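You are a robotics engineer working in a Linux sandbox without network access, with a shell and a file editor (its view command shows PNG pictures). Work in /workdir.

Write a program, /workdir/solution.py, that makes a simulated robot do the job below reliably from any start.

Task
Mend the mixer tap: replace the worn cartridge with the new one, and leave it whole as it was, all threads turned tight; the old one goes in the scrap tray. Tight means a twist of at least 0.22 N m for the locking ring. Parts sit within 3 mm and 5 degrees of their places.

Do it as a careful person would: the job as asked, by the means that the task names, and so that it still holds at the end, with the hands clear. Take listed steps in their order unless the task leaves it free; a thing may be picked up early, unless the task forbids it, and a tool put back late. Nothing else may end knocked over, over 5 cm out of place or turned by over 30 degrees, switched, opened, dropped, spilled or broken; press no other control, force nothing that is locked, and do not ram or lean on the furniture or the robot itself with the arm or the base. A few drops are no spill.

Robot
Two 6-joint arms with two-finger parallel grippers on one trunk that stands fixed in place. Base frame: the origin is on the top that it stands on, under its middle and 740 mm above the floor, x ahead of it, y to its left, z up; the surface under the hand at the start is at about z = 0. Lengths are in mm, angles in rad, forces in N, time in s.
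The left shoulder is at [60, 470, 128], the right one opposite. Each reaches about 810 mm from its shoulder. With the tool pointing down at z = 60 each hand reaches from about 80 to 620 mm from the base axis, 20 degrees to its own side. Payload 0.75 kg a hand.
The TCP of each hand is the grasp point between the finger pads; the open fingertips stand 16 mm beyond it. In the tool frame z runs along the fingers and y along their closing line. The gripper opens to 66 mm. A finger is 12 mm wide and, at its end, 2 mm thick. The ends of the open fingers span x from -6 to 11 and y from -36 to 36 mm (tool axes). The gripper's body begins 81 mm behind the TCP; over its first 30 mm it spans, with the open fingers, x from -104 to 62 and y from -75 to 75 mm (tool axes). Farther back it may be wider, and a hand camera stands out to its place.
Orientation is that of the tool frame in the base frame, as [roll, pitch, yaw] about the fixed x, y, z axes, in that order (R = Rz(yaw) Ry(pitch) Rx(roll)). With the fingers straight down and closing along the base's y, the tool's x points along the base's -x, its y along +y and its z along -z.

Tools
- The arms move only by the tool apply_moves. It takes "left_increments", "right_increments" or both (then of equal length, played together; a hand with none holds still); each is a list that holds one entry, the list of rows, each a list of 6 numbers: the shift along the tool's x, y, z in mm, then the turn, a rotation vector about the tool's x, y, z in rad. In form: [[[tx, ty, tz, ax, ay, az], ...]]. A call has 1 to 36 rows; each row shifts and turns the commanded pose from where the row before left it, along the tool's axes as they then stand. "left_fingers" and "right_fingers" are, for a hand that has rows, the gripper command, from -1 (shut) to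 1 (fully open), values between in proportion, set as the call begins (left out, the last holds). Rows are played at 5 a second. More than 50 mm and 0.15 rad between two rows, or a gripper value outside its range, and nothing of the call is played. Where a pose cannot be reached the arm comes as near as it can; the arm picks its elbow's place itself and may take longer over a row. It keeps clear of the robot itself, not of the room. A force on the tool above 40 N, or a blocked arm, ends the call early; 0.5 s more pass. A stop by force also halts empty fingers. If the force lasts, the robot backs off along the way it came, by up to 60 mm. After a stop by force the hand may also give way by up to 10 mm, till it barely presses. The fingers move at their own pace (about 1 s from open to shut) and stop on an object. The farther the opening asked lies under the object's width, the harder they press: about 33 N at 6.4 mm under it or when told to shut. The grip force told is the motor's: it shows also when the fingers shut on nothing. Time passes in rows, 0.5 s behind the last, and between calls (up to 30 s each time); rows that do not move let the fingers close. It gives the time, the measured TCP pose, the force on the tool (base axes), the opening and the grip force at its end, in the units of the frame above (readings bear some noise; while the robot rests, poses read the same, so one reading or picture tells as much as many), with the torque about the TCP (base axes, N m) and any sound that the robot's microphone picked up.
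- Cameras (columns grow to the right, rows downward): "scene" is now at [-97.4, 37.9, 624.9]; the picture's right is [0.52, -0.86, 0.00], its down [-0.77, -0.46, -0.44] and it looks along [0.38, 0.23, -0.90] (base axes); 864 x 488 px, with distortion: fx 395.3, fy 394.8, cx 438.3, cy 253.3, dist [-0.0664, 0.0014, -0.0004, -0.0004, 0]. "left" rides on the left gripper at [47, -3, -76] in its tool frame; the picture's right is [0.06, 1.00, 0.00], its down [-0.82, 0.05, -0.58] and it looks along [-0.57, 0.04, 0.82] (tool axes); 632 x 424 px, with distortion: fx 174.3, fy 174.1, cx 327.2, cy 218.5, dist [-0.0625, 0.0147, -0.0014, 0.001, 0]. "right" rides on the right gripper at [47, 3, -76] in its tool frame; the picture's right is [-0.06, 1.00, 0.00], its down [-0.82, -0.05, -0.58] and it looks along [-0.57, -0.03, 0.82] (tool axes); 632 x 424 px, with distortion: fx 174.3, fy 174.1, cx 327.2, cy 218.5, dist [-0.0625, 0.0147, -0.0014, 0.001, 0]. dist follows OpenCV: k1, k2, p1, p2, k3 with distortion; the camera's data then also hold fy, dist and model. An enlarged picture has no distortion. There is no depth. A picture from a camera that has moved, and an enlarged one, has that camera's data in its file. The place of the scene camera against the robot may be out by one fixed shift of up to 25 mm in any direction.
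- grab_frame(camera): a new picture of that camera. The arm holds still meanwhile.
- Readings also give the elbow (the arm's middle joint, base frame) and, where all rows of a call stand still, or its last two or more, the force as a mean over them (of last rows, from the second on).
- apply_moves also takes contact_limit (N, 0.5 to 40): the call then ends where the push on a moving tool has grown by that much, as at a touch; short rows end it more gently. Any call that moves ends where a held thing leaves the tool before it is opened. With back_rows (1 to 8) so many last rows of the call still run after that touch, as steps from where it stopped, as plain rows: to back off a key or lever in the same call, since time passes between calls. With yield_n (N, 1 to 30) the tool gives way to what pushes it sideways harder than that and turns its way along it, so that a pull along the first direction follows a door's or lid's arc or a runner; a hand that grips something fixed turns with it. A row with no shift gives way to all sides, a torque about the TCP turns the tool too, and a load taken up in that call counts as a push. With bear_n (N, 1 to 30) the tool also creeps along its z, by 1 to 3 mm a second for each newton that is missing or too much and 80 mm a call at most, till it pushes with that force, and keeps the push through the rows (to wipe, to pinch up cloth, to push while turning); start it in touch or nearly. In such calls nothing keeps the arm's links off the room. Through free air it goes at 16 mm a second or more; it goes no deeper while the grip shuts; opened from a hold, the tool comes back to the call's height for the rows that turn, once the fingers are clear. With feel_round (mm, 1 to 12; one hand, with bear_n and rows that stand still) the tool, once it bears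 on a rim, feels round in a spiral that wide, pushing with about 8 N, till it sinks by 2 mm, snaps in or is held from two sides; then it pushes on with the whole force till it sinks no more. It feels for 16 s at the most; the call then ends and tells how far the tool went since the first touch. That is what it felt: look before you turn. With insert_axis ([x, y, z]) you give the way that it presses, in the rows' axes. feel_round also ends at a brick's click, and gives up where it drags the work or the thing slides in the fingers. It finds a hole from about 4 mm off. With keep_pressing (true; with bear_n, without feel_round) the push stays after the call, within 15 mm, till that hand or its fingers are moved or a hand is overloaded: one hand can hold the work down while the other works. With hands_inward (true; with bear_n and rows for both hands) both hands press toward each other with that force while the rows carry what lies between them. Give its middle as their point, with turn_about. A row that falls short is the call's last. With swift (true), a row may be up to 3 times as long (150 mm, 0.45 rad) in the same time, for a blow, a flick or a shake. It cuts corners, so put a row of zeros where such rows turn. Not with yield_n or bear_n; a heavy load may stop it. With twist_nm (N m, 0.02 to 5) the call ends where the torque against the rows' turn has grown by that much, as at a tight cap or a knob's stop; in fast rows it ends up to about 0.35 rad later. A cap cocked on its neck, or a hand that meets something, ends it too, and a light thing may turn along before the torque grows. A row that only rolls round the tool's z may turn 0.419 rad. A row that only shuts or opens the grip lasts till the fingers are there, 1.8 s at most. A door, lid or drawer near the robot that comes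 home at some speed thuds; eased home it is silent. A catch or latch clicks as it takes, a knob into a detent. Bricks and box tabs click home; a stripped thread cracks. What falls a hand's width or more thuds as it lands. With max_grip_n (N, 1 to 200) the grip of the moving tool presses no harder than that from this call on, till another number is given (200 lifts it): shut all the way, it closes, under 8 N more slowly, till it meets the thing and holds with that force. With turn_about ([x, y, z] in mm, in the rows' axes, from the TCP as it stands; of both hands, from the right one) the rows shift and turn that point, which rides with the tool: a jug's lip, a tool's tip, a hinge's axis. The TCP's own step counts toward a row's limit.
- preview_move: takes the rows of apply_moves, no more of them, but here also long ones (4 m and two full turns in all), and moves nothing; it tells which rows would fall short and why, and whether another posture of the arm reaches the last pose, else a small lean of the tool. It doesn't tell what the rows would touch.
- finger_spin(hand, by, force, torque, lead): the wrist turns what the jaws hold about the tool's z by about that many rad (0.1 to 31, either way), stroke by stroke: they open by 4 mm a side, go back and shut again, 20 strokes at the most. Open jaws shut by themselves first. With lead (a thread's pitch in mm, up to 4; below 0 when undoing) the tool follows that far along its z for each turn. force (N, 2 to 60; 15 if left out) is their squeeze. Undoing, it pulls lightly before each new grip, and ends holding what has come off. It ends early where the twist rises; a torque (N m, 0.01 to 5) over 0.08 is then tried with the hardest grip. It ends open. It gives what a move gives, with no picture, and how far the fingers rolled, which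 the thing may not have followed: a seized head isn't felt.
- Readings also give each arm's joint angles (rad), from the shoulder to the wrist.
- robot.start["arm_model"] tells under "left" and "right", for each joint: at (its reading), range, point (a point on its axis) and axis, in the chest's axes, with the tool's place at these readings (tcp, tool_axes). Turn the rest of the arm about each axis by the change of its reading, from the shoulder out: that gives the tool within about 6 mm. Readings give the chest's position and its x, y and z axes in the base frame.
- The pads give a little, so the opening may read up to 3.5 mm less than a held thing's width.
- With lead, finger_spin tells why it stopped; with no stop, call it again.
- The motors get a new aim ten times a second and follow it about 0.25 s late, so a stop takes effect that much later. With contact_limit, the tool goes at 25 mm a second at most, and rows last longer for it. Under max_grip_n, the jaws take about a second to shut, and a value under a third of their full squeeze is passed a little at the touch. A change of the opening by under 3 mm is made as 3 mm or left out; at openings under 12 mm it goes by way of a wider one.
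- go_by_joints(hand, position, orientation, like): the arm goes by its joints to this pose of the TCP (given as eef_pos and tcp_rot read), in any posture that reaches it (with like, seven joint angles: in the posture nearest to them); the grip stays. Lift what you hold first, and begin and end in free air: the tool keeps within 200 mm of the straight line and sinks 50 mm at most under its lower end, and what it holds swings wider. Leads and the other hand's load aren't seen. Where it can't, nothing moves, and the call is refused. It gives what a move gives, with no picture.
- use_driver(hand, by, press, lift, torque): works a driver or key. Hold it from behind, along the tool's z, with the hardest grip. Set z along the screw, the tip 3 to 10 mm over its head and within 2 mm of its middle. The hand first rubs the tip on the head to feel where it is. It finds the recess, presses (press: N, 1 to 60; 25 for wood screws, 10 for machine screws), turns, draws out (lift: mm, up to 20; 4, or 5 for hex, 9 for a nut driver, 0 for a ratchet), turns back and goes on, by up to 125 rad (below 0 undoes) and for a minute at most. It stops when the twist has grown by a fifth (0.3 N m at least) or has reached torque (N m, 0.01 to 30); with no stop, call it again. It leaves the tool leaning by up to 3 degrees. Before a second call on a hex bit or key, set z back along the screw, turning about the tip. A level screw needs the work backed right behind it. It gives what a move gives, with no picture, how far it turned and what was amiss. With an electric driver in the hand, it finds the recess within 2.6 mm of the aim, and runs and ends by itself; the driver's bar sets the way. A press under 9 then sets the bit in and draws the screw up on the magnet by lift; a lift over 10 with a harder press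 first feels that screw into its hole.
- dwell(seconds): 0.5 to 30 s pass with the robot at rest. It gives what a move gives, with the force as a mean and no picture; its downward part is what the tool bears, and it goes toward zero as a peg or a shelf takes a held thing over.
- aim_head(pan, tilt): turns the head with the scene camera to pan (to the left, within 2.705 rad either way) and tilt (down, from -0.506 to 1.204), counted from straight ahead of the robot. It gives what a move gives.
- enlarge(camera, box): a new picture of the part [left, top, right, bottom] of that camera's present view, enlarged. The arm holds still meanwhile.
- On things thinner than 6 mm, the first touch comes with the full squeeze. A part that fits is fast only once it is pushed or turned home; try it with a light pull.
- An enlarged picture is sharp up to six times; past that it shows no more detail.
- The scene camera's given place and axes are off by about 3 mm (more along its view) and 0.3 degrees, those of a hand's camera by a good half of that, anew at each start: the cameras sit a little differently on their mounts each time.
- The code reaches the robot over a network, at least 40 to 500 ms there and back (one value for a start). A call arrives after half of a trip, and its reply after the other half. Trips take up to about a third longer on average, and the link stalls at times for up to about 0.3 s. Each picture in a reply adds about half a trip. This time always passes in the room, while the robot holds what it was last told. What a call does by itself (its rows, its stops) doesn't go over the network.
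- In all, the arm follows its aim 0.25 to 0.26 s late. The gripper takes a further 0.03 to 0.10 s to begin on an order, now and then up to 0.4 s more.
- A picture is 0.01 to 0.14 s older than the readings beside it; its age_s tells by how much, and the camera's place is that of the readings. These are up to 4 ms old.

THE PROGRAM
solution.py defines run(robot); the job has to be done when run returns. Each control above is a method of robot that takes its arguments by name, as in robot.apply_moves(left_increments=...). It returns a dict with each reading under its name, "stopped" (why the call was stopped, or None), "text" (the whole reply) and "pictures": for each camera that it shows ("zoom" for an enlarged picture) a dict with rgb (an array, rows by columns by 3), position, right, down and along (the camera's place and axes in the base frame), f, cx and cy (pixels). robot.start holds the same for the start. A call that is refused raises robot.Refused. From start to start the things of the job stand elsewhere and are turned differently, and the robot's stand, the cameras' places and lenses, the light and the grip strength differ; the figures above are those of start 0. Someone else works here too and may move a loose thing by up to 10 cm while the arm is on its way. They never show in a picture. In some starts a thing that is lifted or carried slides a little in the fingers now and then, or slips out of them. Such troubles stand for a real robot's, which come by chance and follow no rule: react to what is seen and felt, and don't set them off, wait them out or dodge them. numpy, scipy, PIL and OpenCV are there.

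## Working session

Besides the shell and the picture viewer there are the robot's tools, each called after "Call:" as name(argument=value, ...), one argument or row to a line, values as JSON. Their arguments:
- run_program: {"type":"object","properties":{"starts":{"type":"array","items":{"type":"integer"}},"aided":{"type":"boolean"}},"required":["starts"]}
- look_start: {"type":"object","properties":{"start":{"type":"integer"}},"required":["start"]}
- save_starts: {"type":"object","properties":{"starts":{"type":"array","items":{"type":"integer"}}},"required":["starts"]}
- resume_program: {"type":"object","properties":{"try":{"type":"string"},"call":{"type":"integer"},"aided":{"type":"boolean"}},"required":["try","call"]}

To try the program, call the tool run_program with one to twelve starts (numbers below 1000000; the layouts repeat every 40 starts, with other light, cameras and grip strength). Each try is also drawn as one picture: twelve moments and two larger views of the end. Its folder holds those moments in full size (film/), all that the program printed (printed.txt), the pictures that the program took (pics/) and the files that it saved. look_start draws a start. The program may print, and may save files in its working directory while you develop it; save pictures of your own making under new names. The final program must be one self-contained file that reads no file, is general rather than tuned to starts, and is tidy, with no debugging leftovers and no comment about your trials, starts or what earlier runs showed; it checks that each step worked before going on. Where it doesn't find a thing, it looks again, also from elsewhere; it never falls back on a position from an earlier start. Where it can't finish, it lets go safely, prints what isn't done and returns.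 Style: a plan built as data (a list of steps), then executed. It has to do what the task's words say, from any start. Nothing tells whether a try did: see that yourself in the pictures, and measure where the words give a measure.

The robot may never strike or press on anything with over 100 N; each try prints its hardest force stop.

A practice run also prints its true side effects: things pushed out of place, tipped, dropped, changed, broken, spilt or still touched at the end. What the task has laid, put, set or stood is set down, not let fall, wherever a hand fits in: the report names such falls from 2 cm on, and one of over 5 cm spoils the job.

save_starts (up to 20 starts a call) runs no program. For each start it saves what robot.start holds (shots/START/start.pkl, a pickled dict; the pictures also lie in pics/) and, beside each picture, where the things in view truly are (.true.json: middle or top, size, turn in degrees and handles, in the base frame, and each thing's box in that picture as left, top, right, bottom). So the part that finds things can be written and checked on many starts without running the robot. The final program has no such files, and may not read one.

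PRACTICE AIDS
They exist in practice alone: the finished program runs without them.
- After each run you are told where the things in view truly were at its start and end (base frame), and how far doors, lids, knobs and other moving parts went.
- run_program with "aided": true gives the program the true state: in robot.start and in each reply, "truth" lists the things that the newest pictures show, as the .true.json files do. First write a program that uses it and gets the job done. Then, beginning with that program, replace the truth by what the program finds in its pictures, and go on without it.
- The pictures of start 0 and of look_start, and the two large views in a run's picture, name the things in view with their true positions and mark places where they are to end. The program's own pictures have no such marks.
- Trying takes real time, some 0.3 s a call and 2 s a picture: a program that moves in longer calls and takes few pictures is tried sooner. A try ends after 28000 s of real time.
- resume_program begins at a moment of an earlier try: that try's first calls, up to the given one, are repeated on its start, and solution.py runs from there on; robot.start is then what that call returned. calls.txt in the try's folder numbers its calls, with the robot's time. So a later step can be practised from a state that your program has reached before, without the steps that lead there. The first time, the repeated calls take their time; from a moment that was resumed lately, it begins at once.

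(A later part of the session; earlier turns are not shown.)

```bash
cd /workdir && cat src/10_head* src/20_poses* src/30_hand*
```

```text
"""Replace the worn cartridge of a mixer tap.

Lengths are in mm, angles in rad, forces in N. Poses are 4 x 4 matrices in the base frame.
The frame of a part has its origin in the middle of its foot and z up along its axis.
"""
import copy

import cv2
import numpy as np
from scipy.ndimage import gaussian_filter, gaussian_filter1d, map_coordinates
from scipy.spatial import cKDTree


class Trouble(Exception):
    """A step cannot go on as planned."""


# ---------------------------------------------------------------- poses

def rotation(vector):
    return cv2.Rodrigues(np.array(vector, float))[0]


def rotation_vector(matrix):
    return cv2.Rodrigues(np.ascontiguousarray(matrix[:3, :3]))[0].ravel()


def frame(position, axes=np.eye(3)):
    pose = np.eye(4)
    pose[:3, :3], pose[:3, 3] = axes, position
    return pose


def upright(position, yaw=0.0):
    return frame(position, rotation([0, 0, yaw]))


def pointing_down(position, yaw):
    """Tool pose with the fingers straight down and the hand camera on the side of yaw."""
    return upright(position, yaw) @ np.diag([1.0, -1.0, -1.0, 1.0])


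def raised(pose, height):
    return frame([0, 0, height]) @ pose


def at_height(pose, height):
    return raised(pose, height - pose[2, 3])


def backed(tool, distance):
    """A tool pose drawn back along the fingers."""
    return tool @ frame([0, 0, -distance])


def around(point, reach):
    """Points on a level circle."""
    angles = np.linspace(0, 2 * np.pi, 12, endpoint=False)
    return point + reach * np.column_stack([np.cos(angles), np.sin(angles), 0 * angles])


def inverse(pose):
    return frame(-pose[:3, :3].T @ pose[:3, 3], pose[:3, :3].T)


def placed(pose, points):
    return np.asarray(points, float) @ pose[:3, :3].T + pose[:3, 3]


def difference(goal, pose):
    """Shift and turn, in base axes, that lead from pose to goal."""
    return np.r_[goal[:3, 3] - pose[:3, 3], rotation_vector(goal[:3, :3] @ pose[:3, :3].T)]


def yaw_of(pose):
    return np.arctan2(pose[1, 0], pose[0, 0])


def wrapped(angle, period=2 * np.pi):
    return (angle + period / 2) % period - period / 2


def length(vectors):
    return np.linalg.norm(vectors, axis=-1)


def unit(vectors):
    return vectors / np.maximum(length(vectors), 1e-9)[..., None]


# ---------------------------------------------------------------- arms

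JOINTS = [0, 1, 3, 4, 5, 6]
STIFFNESS = np.array([90.0, 200, 220, 20, 37, 10])     # of the joints, in N m per rad
FINGERTIP = 16.0
CAMERA_PLACE = {"left": [46.4, -2.8, -75.9], "right": [46.4, 2.8, -75.9]}
POST = np.zeros(2)


class Chain:
    """Kinematics of one arm."""

    def __init__(self, model, chest):
        self.rest = np.array(model["at"])[JOINTS]
        self.points = np.array(model["point"])[JOINTS] + chest
        self.axes = unit(np.array(model["axis"])[JOINTS])
        self.low, self.high = np.array(model["range"])[JOINTS].T
        left, _, right = np.linalg.svd(np.array(model["tool_axes"]).T)
        self.tool = frame(np.array(model["tcp"]) + chest, left @ right)
        self.shoulder = self.points[0, :2]

    def corrected(self, offsets, lift):
        """The same arm with its joints beyond their readings by offsets, and standing higher by lift."""
        chain = copy.copy(self)
        chain.rest, chain.points, chain.tool = self.rest - offsets, self.points + [0, 0, lift], raised(self.tool, lift)
        return chain

    def forward(self, angles, with_jacobian=False):
        pose, axes, points = np.eye(4), [], []
        for axis, point, angle in zip(self.axes, self.points, angles - self.rest):
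            axes.append(pose[:3, :3] @ axis)
            points.append(placed(pose, point))
            turn = rotation(axis * angle)
            pose = pose @ frame(point - turn @ point, turn)
        pose = pose @ self.tool
        if not with_jacobian:
            return pose
        return pose, np.hstack([np.cross(axes, pose[:3, 3] - points), axes]).T

    def solve(self, goal, angles=None):
        """Joint angles for a pose, near the given ones or elbow up; None if there are none."""
        fresh = angles is None
        if fresh:
            x, y = goal[:2, 3] - self.shoulder
            angles = np.array([np.arctan2(y, x) * self.axes[0, 2], 0, 1.6, 0, 1.54, 0])
            angles[5] = wrapped(yaw_of(goal) - yaw_of(self.forward(angles)))
        for _ in range(40):
            pose, jacobian = self.forward(angles, True)
            error = difference(goal, pose)
            if length(error[:3]) < 0.01 and length(error[3:]) < 1e-4:
                return np.r_[angles[:5], wrapped(angles[5])] if fresh else angles
            step = np.linalg.lstsq(jacobian, error, rcond=None)[0]
            angles = angles + step / max(1.0, np.abs(step).max() / 0.3)
        return None

    def allows(self, angles, margin=0.02):
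        return angles is not None and bool(np.all((angles > self.low + margin) & (angles < self.high - margin)))


class Hand:
    """One arm with its gripper and camera. It corrects for the joints' zero errors and friction."""

    def __init__(self, robot, side):
        self.robot, self.side = robot, side
        self.chain = Chain(robot.start["arm_model"][side], np.array(robot.start["chest position"]))
        self.true = self.chain          # where the readings really put the tool
        self.bias = np.zeros(6)         # learnt part of the lead that the command needs
        self._read(robot.start)
        self.command = self.reading
        camera = stated_pose(robot.start["pictures"][side])
        self.stated_mount = frame(CAMERA_PLACE[side], self.reading[:3, :3].T @ camera[:3, :3])
        self.stated_error = frame(camera[:3, 3] - placed(self.reading, CAMERA_PLACE[side]))
        self.mount = self.stated_mount  # the camera in the tool frame

    # -- state

    def _read(self, reply):
        roll, pitch, yaw = reply[self.side + "_tcp_rot"]
        axes = rotation([0, 0, yaw]) @ rotation([0, pitch, 0]) @ rotation([roll, 0, 0])
        self.reading = frame(reply[self.side + "_eef_pos"], axes)
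        angles = np.array(reply[self.side + "_joint angles"])[JOINTS]
        exact = self.chain.solve(self.reading, angles)
        self.angles = angles if exact is None else exact
        self.force = np.array(reply.get(self.side + "_mean force", reply[self.side + "_force"]))
        self.twist = float(np.array(reply[self.side + "_torque"]) @ axes[:, 2])
        self.width = reply[self.side + "_gripper_width"]
        self.stopped = reply.get("stopped")
        self.heard = "".join(line for line in reply.get("text", "").splitlines() if line.startswith("heard:"))

    @property
    def tool(self):
        return self.true.forward(self.angles)

    def reaches(self, goal, margin=0.04):
        return self.chain.allows(self.true.solve(goal), margin)

    def yaw_for(self, place, wrist):
        """The yaw that the tool has over a place when its last joint stands at wrist."""
        x, y = np.asarray(place)[:2] - self.chain.shoulder
        return np.arctan2(y, x) + np.pi + wrist + (self.chain.rest - self.true.rest)[5]

    # -- pictures

    def look(self, points=None):
        """A picture of the hand camera; enlarged around the points if there are any."""
        if points is None:
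            picture = self.robot.grab_frame(camera=self.side)["pictures"][self.side]
        else:
            whole = View(self.robot.start["pictures"][self.side], self.tool @ self.mount)
            picture = self.robot.enlarge(camera=self.side, box=whole.box_round(points))["pictures"]["zoom"]
        return self.view_of(picture)

    def view_of(self, picture):
        angles = self.chain.solve(inverse(self.stated_error) @ stated_pose(picture) @ inverse(self.stated_mount), self.angles)
        view = View(picture, None)
        view.angles = self.angles if angles is None else angles
        view.pose = self.true.forward(view.angles) @ self.mount
        return view

    # -- moves

    def _rows(self, commands):
        rows, last = [], self.command
        for command in commands:
            step = inverse(last) @ command
            turn = rotation_vector(step)
            parts = int(max(length(step[:3, 3]) / 49, length(turn) / 0.148)) + 1
            for part in range(parts):
                shift = rotation(-turn * part / parts) @ step[:3, 3] / parts
                rows.append(np.r_[shift, turn / parts].tolist())
            last = command
        return rows

    def _play(self, rows, **options):
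        for first in range(0, len(rows), 36):
            batch = rows[first:first + 36]
            self._read(self.robot.apply_moves(**{self.side + "_increments": [batch]}, **options))
            if self.stopped:
                self.command = self.reading
                return False
            for row in batch:
                self.command = self.command @ frame(row[:3], rotation(row[3:]))
        return True

    def _lead(self, directions, angles):
        """How far the command must run ahead of joints that move in these directions."""
        load = 0.035 * (length(self.chain.forward(angles)[:2, 3] - self.chain.shoulder) - 250)
        friction = np.array([2.5, 11.5 + load, 8, 2, 3.5, 2.5])
        return self.bias + (directions * friction - [0, 6.5 + load, 0, 0, 0, 0]) / 1000

    def _commands(self, path):
        steps = np.diff([self.angles, *path], axis=0)
        return [self.chain.forward(angles + self._lead(np.tanh(step / 0.002), angles))
                for angles, step in zip(path, steps)]

    def follow(self, path):
        """Go through a list of joint angles. False if the move was stopped."""
        before = path[-2] if len(path) > 1 else self.angles
        if not self._play(self._rows(self._commands(path))):
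            return False
        self._learn(np.where(np.abs(path[-1] - before) > 0.004, np.sign(path[-1] - before), 0), 0.4)
        return True

    def _lag(self):
        aim = self.chain.solve(self.command, self.angles)
        return self._lead(np.zeros(6), self.angles) if aim is None else aim - self.angles

    def _learn(self, directions, gain):
        surprise = np.clip(self._lag() - self._lead(directions, self.angles), -0.01, 0.01)
        self.bias = self.bias + gain * np.abs(directions) * surprise

    def _posture(self, pose, wrist):
        """Joint angles for a pose on the way; far out the tool leans as much as it has to."""
        outward = unit(np.r_[pose[:2, 3] - self.chain.shoulder, 0])
        for lean in np.arange(0, 0.6, 0.03):
            angles = self.true.solve(frame(pose[:3, 3], rotation(np.cross(outward, [0, 0, lean])) @ pose[:3, :3]))
            if angles is not None and self.chain.allows(np.r_[angles[:5], 0], 0.05):
                return np.r_[angles[:5], wrist]
        raise Trouble("the %s arm cannot reach there" % self.side)

    def line(self, goal, step):
        """Joint angles along the straight way to a nearby pose."""
        start, angles, path = self.tool, self.angles, []
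        change = difference(goal, start)
        count = int(max(length(change[:3]) / step, length(change[3:]) / 0.12)) + 1
        for share in np.arange(1, count + 1) / count:
            pose = frame(start[:3, 3] + share * change[:3], rotation(share * change[3:]) @ start[:3, :3])
            angles = self.true.solve(pose, angles)
            if angles is None:
                raise Trouble("the %s arm cannot reach there" % self.side)
            path.append(angles)
        return path

    def move(self, goal, step=15):
        return self.follow(self.line(goal, step))

    def route(self, goal, height, berth):
        """Joint angles for going up to height, across round the camera post, and down to the goal."""
        start, final = self.tool, self.true.solve(goal)
        if not self.chain.allows(final):
            final = self._posture(goal, np.clip(wrapped(yaw_of(goal) - self.yaw_for(goal[:2, 3], 0)), -3, 3))
        here, there = start[:2, 3], goal[:2, 3]
        first, last = max(height, start[2, 3]), max(height, goal[2, 3])
        path = [self._posture(at_height(start, z), self.angles[5]) for z in spaced(start[2, 3], first, 30)]
        count = int(max(length(there - here) / 30, abs(last - first) / 30, abs(final[5] - self.angles[5]) / 0.135)) + 1
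        for share in np.arange(0, count + 1) / count:
            place = here + (there - here) * share
            for centre, room in ((POST, berth), (self.chain.shoulder, 220)):
                ends = min(length(here - centre) + 450 * share, length(there - centre) + 450 * (1 - share), room)
                place = centre + unit(place - centre) * max(length(place - centre), ends)
            pose = frame(np.r_[place, first + (last - first) * share], goal[:3, :3])
            path.append(self._posture(pose, self.angles[5] + (final[5] - self.angles[5]) * share))
        path += [self._posture(at_height(goal, z), final[5]) for z in [last, *spaced(last, goal[2, 3], 25)][:-1]]
        return path + [final]

    def travel(self, goal, height):
        for berth in (170, 230):
            path = self.route(goal, height, berth)
            if min(length(self.chain.forward(angles)[:2, 3] - POST) for angles in path) > 200:
                break
            rows = self._rows(self._commands(path)[1::len(path) // 30 + 1])[:36]
            if "every row is in reach" in self.robot.preview_move(**{self.side + "_increments": [rows]})["text"]:
                break
        if not self.follow(path):
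            raise Trouble("the %s arm was stopped on its way (%s)" % (self.side, self.stopped))

    def nudge(self, change, learn=True):
        """Ask the joints for one small change, each from the edge of its friction."""
        directions = np.sign(change) * (np.abs(change) > np.array([0.8, 1.2, 1.2, 1.2, 1.2, 3]) / 1000)
        lag, lead, before = self._lag(), self._lead(directions, self.angles), self.angles
        lead = np.where((directions == 0) | (directions * (lag - lead) > 0), lag, lead)
        free = self._play(self._rows([self.chain.forward(before + np.abs(directions) * change + lead)]))
        if free and learn:
            self._learn(directions * ((self.angles - before) * directions > 0.0015), 0.6)
        return free

    def settle(self, goal, across=0.5, along=1.5, tries=7):
        """Bring the tool exactly to a nearby pose. The wrist takes up the last of the error."""
        for _ in range(tries):
            pose, jacobian = self.true.forward(self.angles, True)
            error = difference(goal, pose)
            aside, level = length(error[:2]), abs(error[2]) < along
            if aside < across and level and length(error[3:]) < 0.012:
                break
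            change = np.linalg.solve(jacobian, error)
            if aside < 1.5 and level and length(error[3:]) < 0.008:
                change = np.r_[0, 0, 0, np.linalg.solve(jacobian[[0, 1, 5], 3:], error[[0, 1, 5]])]
            if not self.nudge(change):
                raise Trouble("the %s hand met something" % self.side)

    def lower(self, goal, step=2.5, push=7.0, slanting=False):
        """Go down to a pose in small steps, straight or along the fingers. True if the tool met that push before it got there."""
        free_force = 6.0
        for _ in range(int(max(0, self.tool[2, 3] - goal[2, 3]) / step) + 12):
            pose, jacobian = self.true.forward(self.angles, True)
            error = difference(goal, pose)
            if error[2] > -0.7:
                return False
            slant = goal[:2, 2] / goal[2, 2] if slanting else 0
            error[:2] += slant * (max(error[2], -step) - error[2])
            error[2] = max(error[2], -step)
            if not self.nudge(np.linalg.solve(jacobian, error), learn=self.force[2] < free_force + 3):
                return True
            if self.force[2] > free_force + push:
                return True
        return True

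    def _leaning(self, force):
        """The command under which the tool pushes straight down with this force."""
        change = -force * self.true.forward(self.angles, True)[1][2] * [0, 1, 1, 0, 0, 0] / STIFFNESS / 1000
        return self.chain.forward(self.angles + change + self._lead(np.sign(change), self.angles))

    def press(self, force):
        """Push down; below zero pull up; with zero stop pushing."""
        return self._play(self._rows([self._leaning(force)]))

    def roll(self, angle, force=None, advance=0.0, pace=0.3, **options):
        """Turn about the tool's axis (clockwise from above), pushing with a force and going along the axis."""
        count = int(abs(angle) / pace) + 1
        rows = [] if force is None else self._rows([self._leaning(force)])
        return self._play(rows + [[0, 0, advance / count, 0, 0, angle / count]] * count, **options)

    @property
    def wind_up(self):
        """How far the last joint is held back from turning clockwise."""
        return -self._lag()[5]

    def fingers(self, opening):
        self._play([[0.0] * 6], **{self.side + "_fingers": float(np.clip(opening / 33 - 1, -1, 1))})
        return self.width


def spaced(start, end, step):
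    """Even steps from start, which is left out, to end."""
    count = int(np.ceil(abs(end - start) / step - 0.01))
    return list(np.linspace(start, end, count + 1)[1:])
```

```bash
cd /workdir && cat src/40_view* src/50_models*
```

```text
# ---------------------------------------------------------------- pictures

def stated_pose(picture):
    left, _, right = np.linalg.svd(np.column_stack([picture[axis] for axis in ("right", "down", "along")]))
    return frame(picture["position"], left @ right)


class View:
    """A picture with its lens and the pose of its camera."""

    def __init__(self, picture, pose):
        self.rgb, self.pose, self.angles = picture["rgb"], pose, None
        self.focal = np.array([picture["f"], picture.get("fy", picture["f"])])
        self.centre = np.array([picture["cx"], picture["cy"]])
        self.distortion = np.array(picture.get("dist", np.zeros(5)), float)
        self.size = np.array(self.rgb.shape[1::-1])
        self.covered = np.zeros(self.rgb.shape[:2], np.uint8)       # by the fingers

    def pixels(self, points, camera=None):
        """Where points appear; those behind or far beside the camera land outside the picture."""
        local = placed(inverse(self.pose if camera is None else camera), points)
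        depth = np.maximum(local[..., 2], 1e-3)
        x, y = local[..., 0] / depth, local[..., 1] / depth
        k1, k2, p1, p2, _ = self.distortion
        square = np.minimum(x * x + y * y, 6)
        gain = 1 + k1 * square + k2 * square * square
        bent = np.stack([x * gain + 2 * p1 * x * y + p2 * (square + 2 * x * x),
                         y * gain + p1 * (square + 2 * y * y) + 2 * p2 * x * y], -1)
        return np.clip(self.centre + self.focal * bent, -1e4, 1e4)

    def on_level(self, pixels, height):
        """The points of a level plane that these pixels show."""
        flat = ((np.reshape(pixels, (-1, 1, 2)) - self.centre) / self.focal).astype(float)
        flat = cv2.undistortPoints(flat, np.eye(3), self.distortion)[:, 0]
        rays = np.column_stack([flat, np.ones(len(flat))]) @ self.pose[:3, :3].T
        return self.pose[:3, 3] + rays * ((height - self.pose[2, 3]) / np.minimum(rays[:, 2:], -1e-3))

    def box_round(self, points):
        pixels = np.clip(self.pixels(points), 0, self.size)
        low, high = pixels.min(0), pixels.max(0)
        half = self.size / 2 * np.clip(((high - low + 8) / self.size).max(), 1 / 6, 1)
        middle = np.clip((low + high) / 2, half, self.size - half)
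        return [int(round(edge)) for edge in np.r_[middle - half, middle + half]]

    def read(self, image, points):
        """The values of an image at the places where points appear; NaN outside it."""
        return sample(image, self.pixels(points))

    def wood(self):
        """The log colour of the table top, which serves as the white balance."""
        log = np.log(cv2.GaussianBlur(self.rgb.astype(np.float32), (0, 0), 0.8) + 4)
        red, yellow = log[..., 0] - log[..., 1], log[..., 1] - log[..., 2]
        likely = (log[..., 1] > 4.1) & (yellow > 0.16) & (yellow < 0.6) & (self.rgb.max(2) < 250)
        votes, reds, yellows = np.histogram2d(red[likely], yellow[likely], [60, 44], [[0, 0.6], [0.16, 0.6]],
                                              weights=(np.exp(log[..., 1]) * yellow)[likely] ** 2)
        row, column = np.unravel_index(gaussian_filter(votes, 2).argmax(), votes.shape)
        alike = likely & (np.hypot(red - reds[row], yellow - yellows[column]) < 0.06)
        if alike.sum() < 500:
            raise Trouble("the table top is not in sight")
        return np.median(log[alike], axis=0)

    def colours(self, wood, blur=0.8):
        return Colours(np.log(cv2.GaussianBlur(self.rgb.astype(np.float32), (0, 0), blur) + 4) - wood)


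class Colours:
    """How much redder, yellower and lighter than the table top each pixel is, and what it may show."""

    def __init__(self, log):
        self.log = log
        self.redness, self.yellowness, self.light = log[..., 0] - log[..., 1], log[..., 1] - log[..., 2], log[..., 1]
        self.dark = self.light < -1.1
        self.blue = (self.redness + self.yellowness < -0.85) & (self.light > -1.8)
        self.red = (self.redness > 0.35) & (self.yellowness < 0.1) & (log[..., 0] > -1.2)
        self.brass = (self.yellowness > 0.28) & (self.redness < 0.35) & (self.light > -1.6)
        self.grey = (self.yellowness < -0.13) & ~self.blue & ~self.red
        self.wood = ~(self.dark | self.blue | self.red | self.brass | self.grey)


def sample(image, pixels):
    return map_coordinates(image.astype(np.float32, copy=False), [pixels[..., 1], pixels[..., 0]], order=1, cval=np.nan)


class Plan:
    """A grid over a level plane, for maps seen from above."""

    def __init__(self, middle, reach, cell, height):
        axis = np.arange(-reach, reach + cell / 2, cell)
        x, y = np.meshgrid(axis + middle[0], axis + middle[1])
        self.points, self.cell = np.dstack([x, y, np.full(x.shape, float(height))]), cell

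    def map(self, view, image):
        return np.nan_to_num(view.read(image, self.points)).astype(np.float32)

    def rectangle(self, half, yaw, reach):
        """A stencil of a rectangle turned by yaw, in a square of the given reach."""
        axis = np.arange(-(reach // self.cell), reach // self.cell + 1) * self.cell
        x, y = np.meshgrid(axis, axis)
        along, across = x * np.cos(yaw) + y * np.sin(yaw), y * np.cos(yaw) - x * np.sin(yaw)
        return ((np.abs(along) < half[0]) & (np.abs(across) < half[1])).astype(np.float32)

    def best_rectangle(self, inside, outside, half, band, yaws):
        """The pose and score of the rectangle with the most of one map in it and of the other round it."""
        best, reach = (None, -np.inf), length(np.add(half, band))
        for yaw in yaws:
            core = self.rectangle(half, yaw, reach)
            rim = self.rectangle(np.add(half, band), yaw, reach) - core
            score = sum(cv2.filter2D(image, -1, stencil / stencil.sum(), borderType=cv2.BORDER_CONSTANT)
                        for image, stencil in ((inside, core), (outside, rim)))
            if score.max() > best[1]:
                best = upright(self.points[np.unravel_index(score.argmax(), score.shape)], yaw), score.max()
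        return best


class Edges:
    """Points on the edges of a model, each with the edge's direction, matched to a picture."""

    def __init__(self, view, camera, points, tangents, channels, reach, least, signed=False):
        """camera is the camera's pose in the model's frame. Looks for the strongest step within reach pixels.

        With signed, only a rise of the one channel toward the right of the edge's direction counts.
        """
        centres = view.pixels(points, camera)
        along = unit(view.pixels(points + 0.1 * tangents, camera) - centres)
        normals = np.column_stack([-along[:, 1], along[:, 0]])
        offsets = np.arange(-reach - 4, reach + 4.01, 0.5)
        lines = centres[:, None] + offsets[:, None] * normals[:, None]
        profiles = np.array([sum(sample(channel, lines + side * along[:, None]) for side in (-2.5, -0.8, 0.8, 2.5)) / 4
                             for channel in channels])
        slopes = gaussian_filter1d(np.nan_to_num(profiles), 2.4, axis=2, order=1) * 6
        strength = (slopes[0] if signed else np.sqrt((slopes ** 2).sum(0)))[:, 7:-7]
        offsets, rows = offsets[7:-7], np.arange(len(points))
        peaks = (strength[:, 1:-1] >= strength[:, :-2]) & (strength[:, 1:-1] >= strength[:, 2:])
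        worth = peaks * np.minimum(strength[:, 1:-1], 4 * least + 0.1 * strength[:, 1:-1])
        best = 1 + (worth * (1 - 0.6 * np.abs(offsets[1:-1]) / reach)).argmax(1)
        before, peak, after = (strength[rows, best + side] for side in (-1, 0, 1))
        fine = 0.25 * (before - after) / np.minimum(before - 2 * peak + after, -1e-6)
        self.inside = np.isfinite(profiles).all((0, 2))
        self.found = self.inside & (peak > least) & peaks[rows, best - 1]
        self.view, self.points, self.normals = view, points[self.found], normals[self.found]
        self.targets = (centres + (offsets[best] + fine)[:, None] * normals)[self.found]

    def misses(self, camera):
        """How far, in pixels, each matched point lies from its edge."""
        return ((self.view.pixels(self.points, camera) - self.targets) * self.normals).sum(1)


class Spot:
    """A point of a model matched to a pixel. It counts as much as many points on edges."""

    def __init__(self, view, point, pixel):
        self.view, self.point, self.pixel = view, point, pixel

    def misses(self, camera):
        return np.tile((self.view.pixels(self.point, camera) - self.pixel) / 3, 120)


def robust_fit(misses, values, spread, scale, rounds=5):
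    """The values, about spread away from zero, that make the misses least. Misses beyond scale count little."""
    for _ in range(rounds):
        now = misses(values)
        slopes = np.array([misses(values + step) - now for step in np.diag(spread * 1e-4)]) / 1e-4
        weighted = slopes * 0.2 / (scale ** 2 + now ** 2)
        values = values - spread * np.linalg.solve(weighted @ slopes.T + np.eye(len(values)), weighted @ now + values / spread)
    return values


def polyline(corners, spacing):
    """Points along a chain of straight edges, clear of the corners, and their directions."""
    points, tangents = [], []
    for start, end in zip(np.array(corners[:-1], float), np.array(corners[1:], float)):
        count = max(2, int(length(end - start) / spacing))
        points.append(start + (end - start) * ((np.arange(count) + 1) / (count + 1))[:, None])
        tangents.append(np.tile(unit(end - start), (count, 1)))
    return np.vstack(points), np.vstack(tangents)


# ---------------------------------------------------------------- shapes

BLOCK = np.array([85.0, 75.0])      # half sizes of the stone block, along and across the spout
BLOCK_TOP = 40.0
HUB_TOP = 190.0
MARK_PITCH = 5.5                    # from the middle of the red square to that of the blue one
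NO_EDGES = (np.zeros((0, 3)), np.zeros((0, 3)))


def finger_outline(width, beyond=(22, 30)):
    """The corners of the outline of each fingertip as the hand camera sees it, in the tool frame."""
    outer, inner = beyond
    one = np.array([[8.3 + 0.21 * outer, 2 + 0.41 * outer, FINGERTIP - outer], [8.3, 2, FINGERTIP], [8.3, 0, FINGERTIP],
                    [-1.35, 0, FINGERTIP], [-1.35 - 0.17 * inner, 0, FINGERTIP - inner]]) + [0, width / 2, 0]
    return one, one[::-1] * [1, -1, 1]


def finger_edges(width):
    return lines(1.0, *(corners[k:k + 2] for corners in finger_outline(width) for k in (0, 2, 3)))


def finger_mask(view, hand):
    """The pixels that the fingers cover, with a margin."""
    mask = np.zeros(view.rgb.shape[:2], np.uint8)
    for corners, side in zip(finger_outline(hand.width, (60, 80)), (1, -1)):
        ring = np.vstack([corners, [10, side * 90, -60]])
        points = np.vstack([np.linspace(a, b, 12) for a, b in zip(ring, np.roll(ring, -1, 0))])
        cv2.fillPoly(mask, [view.pixels(points, hand.mount).round().astype(np.int32)], 1)
    size = 2 * int(view.focal[0] / 130) + 3
    return cv2.dilate(mask, np.ones((size, size), np.uint8))


def balls(start, end, radius):
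    """A rod as a row of balls: x, y, z and radius."""
    centres = np.linspace(start, end, int(length(np.subtract(end, start)) / 8) + 2)
    return np.column_stack([centres, np.full(len(centres), float(radius))])


def balls_at(pose, local):
    return np.column_stack([placed(pose, local[:, :3]), local[:, 3]])


def circles(*sizes):
    """Points on level circles, given by radius and height, and their directions."""
    rings = [(radius, height, angle) for radius, height in sizes
             for angle in np.linspace(0, 2 * np.pi, int(2 * radius) + 24, endpoint=False)]
    radius, height, angle = np.array(rings).T
    cos, sin = np.cos(angle), np.sin(angle)
    return np.column_stack([radius * cos, radius * sin, height]), np.column_stack([-sin, cos, 0 * cos])


def lines(spacing, *chains):
    return tuple(np.vstack(part) for part in zip(NO_EDGES, *(polyline(corners, spacing) for corners in chains)))


def hidden(points, eye, drums):
    """Which points lie behind one of the drums (radius, foot, top) as seen from an eye above them."""
    covered = np.zeros(len(points), bool)
    for radius, foot, top in drums:
        slope = (eye - points)[:, :2] / (eye - points)[:, 2:]
        nearest = points[:, 2] - (points[:, :2] * slope).sum(1) / np.maximum((slope ** 2).sum(1), 1e-9)
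        height = np.clip(nearest, np.maximum(foot, points[:, 2]), top)
        covered |= (points[:, 2] < top) & (length(points[:, :2] + slope * (height - points[:, 2])[:, None]) < radius)
    return covered
```

```bash
cd /workdir && cat src/55_calib* src/57_parts* src/58_match* src/60_table*
```

```text
# ---------------------------------------------------------------- the tap and the arm's errors

def find_block(view, wood):
    """The tap's place and long axis from a picture of the whole table, or None."""
    colours = view.colours(wood)
    size = max(1.0, view.focal[0] / 130)
    rough = cv2.GaussianBlur(np.abs(colours.light - cv2.GaussianBlur(colours.light, (0, 0), 1.5 * size)), (0, 0), 1.5 * size)
    mean = cv2.GaussianBlur(colours.light, (0, 0), 2 * size)
    stone = colours.grey * np.clip(rough / 0.15, 0, 1) * np.clip((0.1 - mean) / 0.3, 0, 1) * (mean > -1.25)
    plan = Plan([250, 0], 560, 5, BLOCK_TOP)
    pose, score = plan.best_rectangle(plan.map(view, stone), 0.7 * plan.map(view, colours.wood), BLOCK, 25,
                                      np.radians(np.arange(0, 180, 10)))
    return at_height(pose, 0) if score > 1.0 else None


def blobs(mask, least=4):
    """The connected parts of a mask, as arrays of pixels, largest first."""
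    count, labels, stats, _ = cv2.connectedComponentsWithStats(mask.astype(np.uint8))
    order = [k for k in 1 + np.argsort(-stats[1:, 4]) if stats[k, 4] >= least][:40]
    return [np.argwhere(labels == k)[:, ::-1].astype(float) for k in order]


def find_mark(view, colours, near, reach):
    """The pixels of the red and of the blue square on the lever's hub near a point, or None."""
    spots = []
    for mask in (colours.red, colours.redness + colours.yellowness < -0.7):
        spots.append([])
        for blob in blobs(mask):
            ground = view.on_level(blob, near[2])
            size = ground.std(0)
            if length(ground.mean(0) - near) < reach and 0.8 < size[:2].min() and size.max() < 3.5:
                spots[-1].append((blob.mean(0), ground.mean(0)))
    pairs = [(abs(length(hot[1] - cold[1]) - MARK_PITCH), hot[0], cold[0]) for hot in spots[0] for cold in spots[1]]
    best = min(pairs, key=lambda pair: pair[0], default=None)
    return np.array(best[1:]) if best is not None and best[0] < 2.5 else None


class Calibration:
    """Finds the arm's zero errors, its camera's true mount and the tap's pose in one fit.

    The landmarks are the fingertips, the edges of the block and the hot and cold mark on the lever.
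    """

    SPREAD = np.array([0.004, 0.004, 0.05, 0.05, 0.07] + [2.0] * 3 + [0.003] * 3 + [100.0, 100.0, 1.0, 3.0])

    def __init__(self, hand):
        self.hand, self.values, self.origin = hand, np.zeros(15), np.eye(4)
        self.fingers, self.sights = [], []

    def _chain(self, values):
        return self.hand.chain.corrected(np.r_[0, values[:5]], values[14])

    def _mount(self, values):
        return frame(values[5:8]) @ self.hand.stated_mount @ frame([0, 0, 0], rotation(values[8:11]))

    def _tap(self, values):
        return self.origin @ upright([*values[11:13], 0], values[13])

    def _camera(self, view, values):
        """The camera's pose in the tap's frame."""
        return inverse(self._tap(values)) @ self._chain(values).forward(view.angles) @ self._mount(values)

    @property
    def tap(self):
        return self._tap(self.values)

    def _fit(self, scale):
        def misses(values):
            parts = [edges.misses(self._mount(values)) for edges in self.fingers]
            for sight in self.sights:
                camera = self._camera(sight["view"], values)
                parts += [edges.misses(camera) for edges in sight["edges"]]
            return np.concatenate(parts)
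        self.values = robust_fit(misses, self.values, self.SPREAD, scale)
        self.hand.true, self.hand.mount = self._chain(self.values), self._mount(self.values)

    def add_fingers(self, view):
        """True if the fingertips were seen clearly."""
        light = np.log(view.rgb.mean(2, dtype=np.float32) + 20)
        points, tangents = finger_edges(self.hand.width)
        for reach in (11, 5, 2, 1):
            self.fingers = [Edges(view, self._mount(self.values), points, tangents, [light],
                                  reach * view.focal[0] / 174, 0.15, signed=True)]
            self._fit(reach / 2 + 0.3)
        return np.sum(np.abs(self.fingers[0].misses(self.hand.mount)) < 1.2) > 0.6 * len(points)

    def _match(self, sight, reach):
        view = sight["view"]
        camera = self._camera(view, self.values)
        corners = np.column_stack([BLOCK * [[1, 1], [-1, 1], [-1, -1], [1, -1], [1, 1]], np.full(5, BLOCK_TOP)])
        points, tangents = polyline(corners, 4.0)
        clear = (sample(sight["mask"], view.pixels(points, camera)) == 0) & ~hidden(points, camera[:3, 3], [(27, BLOCK_TOP, HUB_TOP)])
        sight["edges"] = [Edges(view, camera, points[clear], tangents[clear], [sight["warmth"]], reach, 0.06, signed=True),
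                          sight["mark"]]

    def add_tap(self, view, wood):
        """Add a picture from above the whole tap. False if it does not show the tap."""
        colours, mask = view.colours(wood), finger_mask(view, self.hand)
        mark = find_mark(view, colours, placed(self.tap, [0, 0, HUB_TOP]), 55 if not self.sights else 15)
        if mark is None:
            return False
        if not self.sights:
            hot, cold = view.on_level(mark, HUB_TOP)
            yaw = np.arctan2(*(cold - hot)[1::-1]) - np.pi / 2
            plan = Plan((hot + cold) / 2, 160, 2, BLOCK_TOP)
            seen = plan.map(view, 1.0 - mask)
            stone, table = (seen * (plan.map(view, image) - 0.5) for image in (colours.grey, colours.wood))
            pose, score = plan.best_rectangle(stone, table, BLOCK, 16, yaw + np.radians(np.arange(-14, 15, 2)))
            if score < 0.4:
                return False
            self.origin = at_height(pose, 0)
        plain = view.rgb.astype(np.float32) / np.exp(wood)
        sight = {"view": view, "mask": mask, "warmth": plain[..., 0] - 0.72 * plain[..., 2],
                 "mark": Spot(view, [0, 0, HUB_TOP], mark.mean(0))}
        self.sights.append(sight)
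        sight["edges"] = [sight["mark"]]
        if len(self.sights) > 1:
            self._fit(4)
        for reach in (30, 12, 6, 3):
            for each in self.sights if reach < 10 else [sight]:
                self._match(each, reach)
            self._fit(reach / 4)
        return True

    def agreement(self):
        """For each picture, how many points of the block lie on their edges and how far off the mark is."""
        cameras = [self._camera(sight["view"], self.values) for sight in self.sights]
        return np.array([[np.sum(np.abs(sight["edges"][0].misses(camera)) < 1.5), np.abs(sight["mark"].misses(camera)).max()]
                         for sight, camera in zip(self.sights, cameras)])


# ---------------------------------------------------------------- the parts

class Part:
    """A part of the tap and how it is held."""

    def __init__(self, name, seat, height, radius, grip, width, opening, grip_yaws=None, tilts=(0.0,)):
        self.name, self.seat, self.height, self.radius = name, seat, height, radius
        self.grip, self.width, self.opening = grip, width, opening
        self.grip_yaws = np.radians(np.arange(0, 360, 15)) if grip_yaws is None else grip_yaws
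        self.tilts = tilts
        self.balls = balls([0, 0, radius / 2], [0, 0, max(height - radius, radius / 2)], radius + 2)

    def grip_at(self, pose, yaw, tilt=0.0):
        """The tool's pose for holding the part where it stands; yaw is counted from the part's own."""
        return pose @ pointing_down([0, 0, self.grip], yaw) @ frame([0, 0, 0], rotation([0, tilt, 0]))


LEVER = Part("lever", 155, 45, 22.5, grip=22, width=43.5, opening=64, grip_yaws=[np.pi, 0])
LEVER.balls = np.vstack([LEVER.balls, balls([20, 0, 32], [92, 0, 40], 11)])
RING = Part("locking ring", 129, 24, 26, grip=20.5, width=51.5, opening=66)
WORN, NEW = (Part(name, 112, 68, 20.5, grip=57.5, width=20.5, opening=40, tilts=(0.0, 0.17, -0.17, 0.34, -0.34))
             for name in ("worn cartridge", "new cartridge"))


# ---------------------------------------------------------------- finding parts in pictures

def nudged(pose, values):
    """A pose shifted and turned along its own axes."""
    return pose @ frame(values[:3], rotation(values[3:]))


def lattice(*axes):
    return np.stack(np.meshgrid(*axes), -1).reshape(-1, len(axes))


def span(reach, step):
    return np.arange(-int(reach / step), int(reach / step) + 1) * step


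class Match:
    """Lays the outline of a part over a picture."""

    def __init__(self, view, part):
        self.view, self.part = view, part
        log = np.log(view.rgb.astype(np.float32) + 12)
        self.channels = [log[..., 1], 1.5 * (log[..., 0] - log[..., 1]), 1.5 * (log[..., 1] - log[..., 2])]

    def grain(self, pose):
        """The size of a pixel at the part."""
        return length(placed(pose, [0, 0, self.part.height / 2]) - self.view.pose[:3, 3]) / self.view.focal[0]

    def visible(self, pose, edges):
        camera = inverse(pose) @ self.view.pose
        points, tangents = edges
        clear = ~hidden(points, camera[:3, 3], self.part.drums) & (sample(self.view.covered, self.view.pixels(points, camera)) == 0)
        return points[clear], tangents[clear]

    def _steps(self, blur):
        """The squares and the product of the picture's slopes along its rows and columns."""
        smooth = [cv2.GaussianBlur(channel, (0, 0), blur) for channel in self.channels]
        down, right = np.array([np.gradient(channel) for channel in smooth]).transpose(1, 0, 2, 3) * 2.5 * blur
        return np.dstack([(right * right).sum(0), (right * down).sum(0), (down * down).sum(0)])

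    def _worth(self, steps, points, tangents):
        """For each point, from -1 to 1, how well the picture shows an edge that runs its way."""
        pixels = self.view.pixels(points)
        x, y = np.moveaxis(unit(self.view.pixels(points + 0.1 * tangents) - pixels), -1, 0)
        column, row = np.moveaxis(np.clip(pixels.round().astype(int), 0, self.view.size - 1), -1, 0)
        xx, xy, yy = np.moveaxis(steps[row, column], -1, 0)
        across, along = np.sqrt(np.abs([xx * y * y - 2 * xy * x * y + yy * x * x, xx * x * x + 2 * xy * x * y + yy * y * y]))
        return (across - along) / (across + along + 0.15) * (self.view.covered[row, column] == 0)

    def best_place(self, pose, poses, step, bonus=0.0):
        """Of these poses near pose, about step apart, the one at which the round edges fit best."""
        points, tangents = self.visible(pose, self.part.circles)
        turns = np.swapaxes(poses[:, :3, :3], 1, 2)
        steps = self._steps(max(1.0, 0.5 * step / self.grain(pose)))
        worth = self._worth(steps, points @ turns + poses[:, None, :3, 3], tangents @ turns)
        return poses[(worth.sum(1) / max(len(points), 1) + bonus).argmax()]

    def best_turn(self, pose, reach):
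        """The pose turned about its axis so that the straight edges fit best."""
        steps, best = self._steps(max(1.0, 0.25 / self.grain(pose))), (-np.inf, pose)
        for yaw in span(reach, 0.02) if len(self.part.lines[0]) else []:
            turned = pose @ upright([0, 0, 0], yaw)
            points, tangents = self.visible(turned, self.part.lines)
            worth = self._worth(steps, placed(turned, points), tangents @ turned[:3, :3].T).sum() / np.sqrt(len(points) + 10)
            best = max(best, (worth, turned), key=lambda option: option[0])
        return best[1]

    def refine(self, pose, spread, loosest=0.7):
        """The pose that fits best, about spread away along the part's axes, and the share of the outline that it explains."""
        def misses(values):
            return edges.misses(inverse(nudged(pose, values)) @ self.view.pose)

        values = np.zeros(6)
        outline = [np.vstack(both) for both in zip(self.part.circles, self.part.lines)]
        for reach in np.maximum(np.array([loosest, 0.6, 0.4]) / self.grain(pose), 2).round():
            points, tangents = self.visible(nudged(pose, values), outline)
            if len(points) < 25:
                return pose, 0.0
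            edges = Edges(self.view, inverse(nudged(pose, values)) @ self.view.pose, points, tangents, self.channels, reach, 0.06)
            values = robust_fit(misses, values, np.array(spread, float), reach / 3)
        return nudged(pose, values), np.sum(np.abs(misses(values)) < max(1.0, 0.25 / self.grain(pose))) / len(points)
# ---------------------------------------------------------------- keeping clear

TAP_BALLS = np.vstack([balls([0, 0, 60], [0, 0, 165], 26), balls([0, 0, 75], [192, 0, 124], 12),
                       balls([192, 0, 124], [192, 0, 102], 11)]
                      + [balls([-65, y, 20], [65, y, 20], 26) for y in range(-55, 56, 22)])
POST_BALLS = np.vstack([balls([0, 0, 0], [0, 0, 35], 45), balls([0, 0, 40], [-160, 0, 560], 30)])
TRAY = np.array([70.0, 50.0])       # half sizes
TRAY_FLOOR = 4.0


def clearance(tool, opening, obstacles):
    """The least gap between the obstacles and the hand, on its way along its axis to this pose."""
    x, y, z = placed(inverse(tool), obstacles[:, :3]).T
    back = np.clip(FINGERTIP - z, 0, 97)
    fingers = [np.maximum(-2 - 0.17 * back - x, x - 9 - 0.21 * back), np.abs(y) - opening / 2 - 3 - 0.41 * back, z - FINGERTIP]
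    body = [np.maximum(-104 - x, x - 62), np.abs(y) - 75, z + 81]
    camera = [np.abs(x - 47) - 20, np.abs(y) - 22, z + 58]
    boxes = np.array([fingers, body, camera]).transpose(0, 2, 1)
    return (length(np.maximum(boxes, 0)) + np.minimum(boxes.max(2), 0) - obstacles[:, 3]).min()


def rod_clearance(middle, direction, radius, obstacles):
    """The least gap between the obstacles and a thing that is drawn away in this direction."""
    offsets = obstacles[:, :3] - middle
    return (length(offsets - np.maximum(offsets @ direction, 0)[:, None] * direction) - obstacles[:, 3] - radius).min()


class Table:
    """Where the table top is bare, and how high the unknown things on it may stand."""

    def __init__(self, view, wood, tap):
        colours, self.plan = view.colours(wood), Plan([250, 0], 650, 5, 0)
        specks = np.ones((5, 5), np.uint8)
        bare = cv2.morphologyEx((self.plan.map(view, colours.wood) > 0.5).astype(np.uint8), cv2.MORPH_CLOSE, specks)
        self.bare = cv2.distanceTransform(bare, cv2.DIST_L2, 5) * self.plan.cell
        low = cv2.dilate(self.plan.map(view, colours.red | colours.blue), np.ones((7, 7))) > 0.5
        near_tap = np.all(np.abs(placed(inverse(tap), self.plan.points)[..., :2]) < BLOCK + 30, axis=2)
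        regions = cv2.connectedComponents(((bare > 0) | low | near_tap).astype(np.uint8))[1]
        unknown = (regions != regions[near_tap][0]).astype(np.uint8)
        height = np.minimum(2.75 * cv2.distanceTransform(unknown, cv2.DIST_L2, 5) * self.plan.cell, 270)
        slopes = (height > 40) & (cv2.erode(height, specks) < 270)
        tops = np.dstack([self.plan.points[..., :2], height, np.full(height.shape, 4.0)])
        self.unknown = tops[::2, ::2][slopes[::2, ::2]]
        self.fixed = np.vstack([self.unknown, POST_BALLS, balls_at(tap, TAP_BALLS)])

    def room(self, places):
        """How far these places are from the nearest spot that is not bare table."""
        return np.nan_to_num(sample(self.bare, (places[..., :2] - self.plan.points[0, 0, :2]) / self.plan.cell))

    def passable(self, start, end):
        """Whether a thing can be carried straight from one place to the other."""
        tall = self.unknown[self.unknown[:, 2] > 140, :2]
        return all(length(tall - place).min(initial=1e3) > 70 for place in np.linspace(start[:2], end[:2], 15))


def find_tray(view, colours, hidden_pixels=None):
    """The pose of the red tray in a picture, or None."""
    seen = np.ones(colours.red.shape) if hidden_pixels is None else 1.0 - hidden_pixels
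    best, best_score = None, 0.5
    for blob in blobs(colours.red * seen, 150)[:3]:
        plan = Plan(np.median(view.on_level(blob[::7], 20), axis=0), 170, 3, 20)
        red = plan.map(view, seen * (colours.red - 0.5))
        pose, score = plan.best_rectangle(red, -0.6 * red, TRAY, 15, np.radians(np.arange(0, 180, 7.5)))
        if score > best_score:
            best, best_score = at_height(pose, TRAY_FLOOR), score
    return best
```

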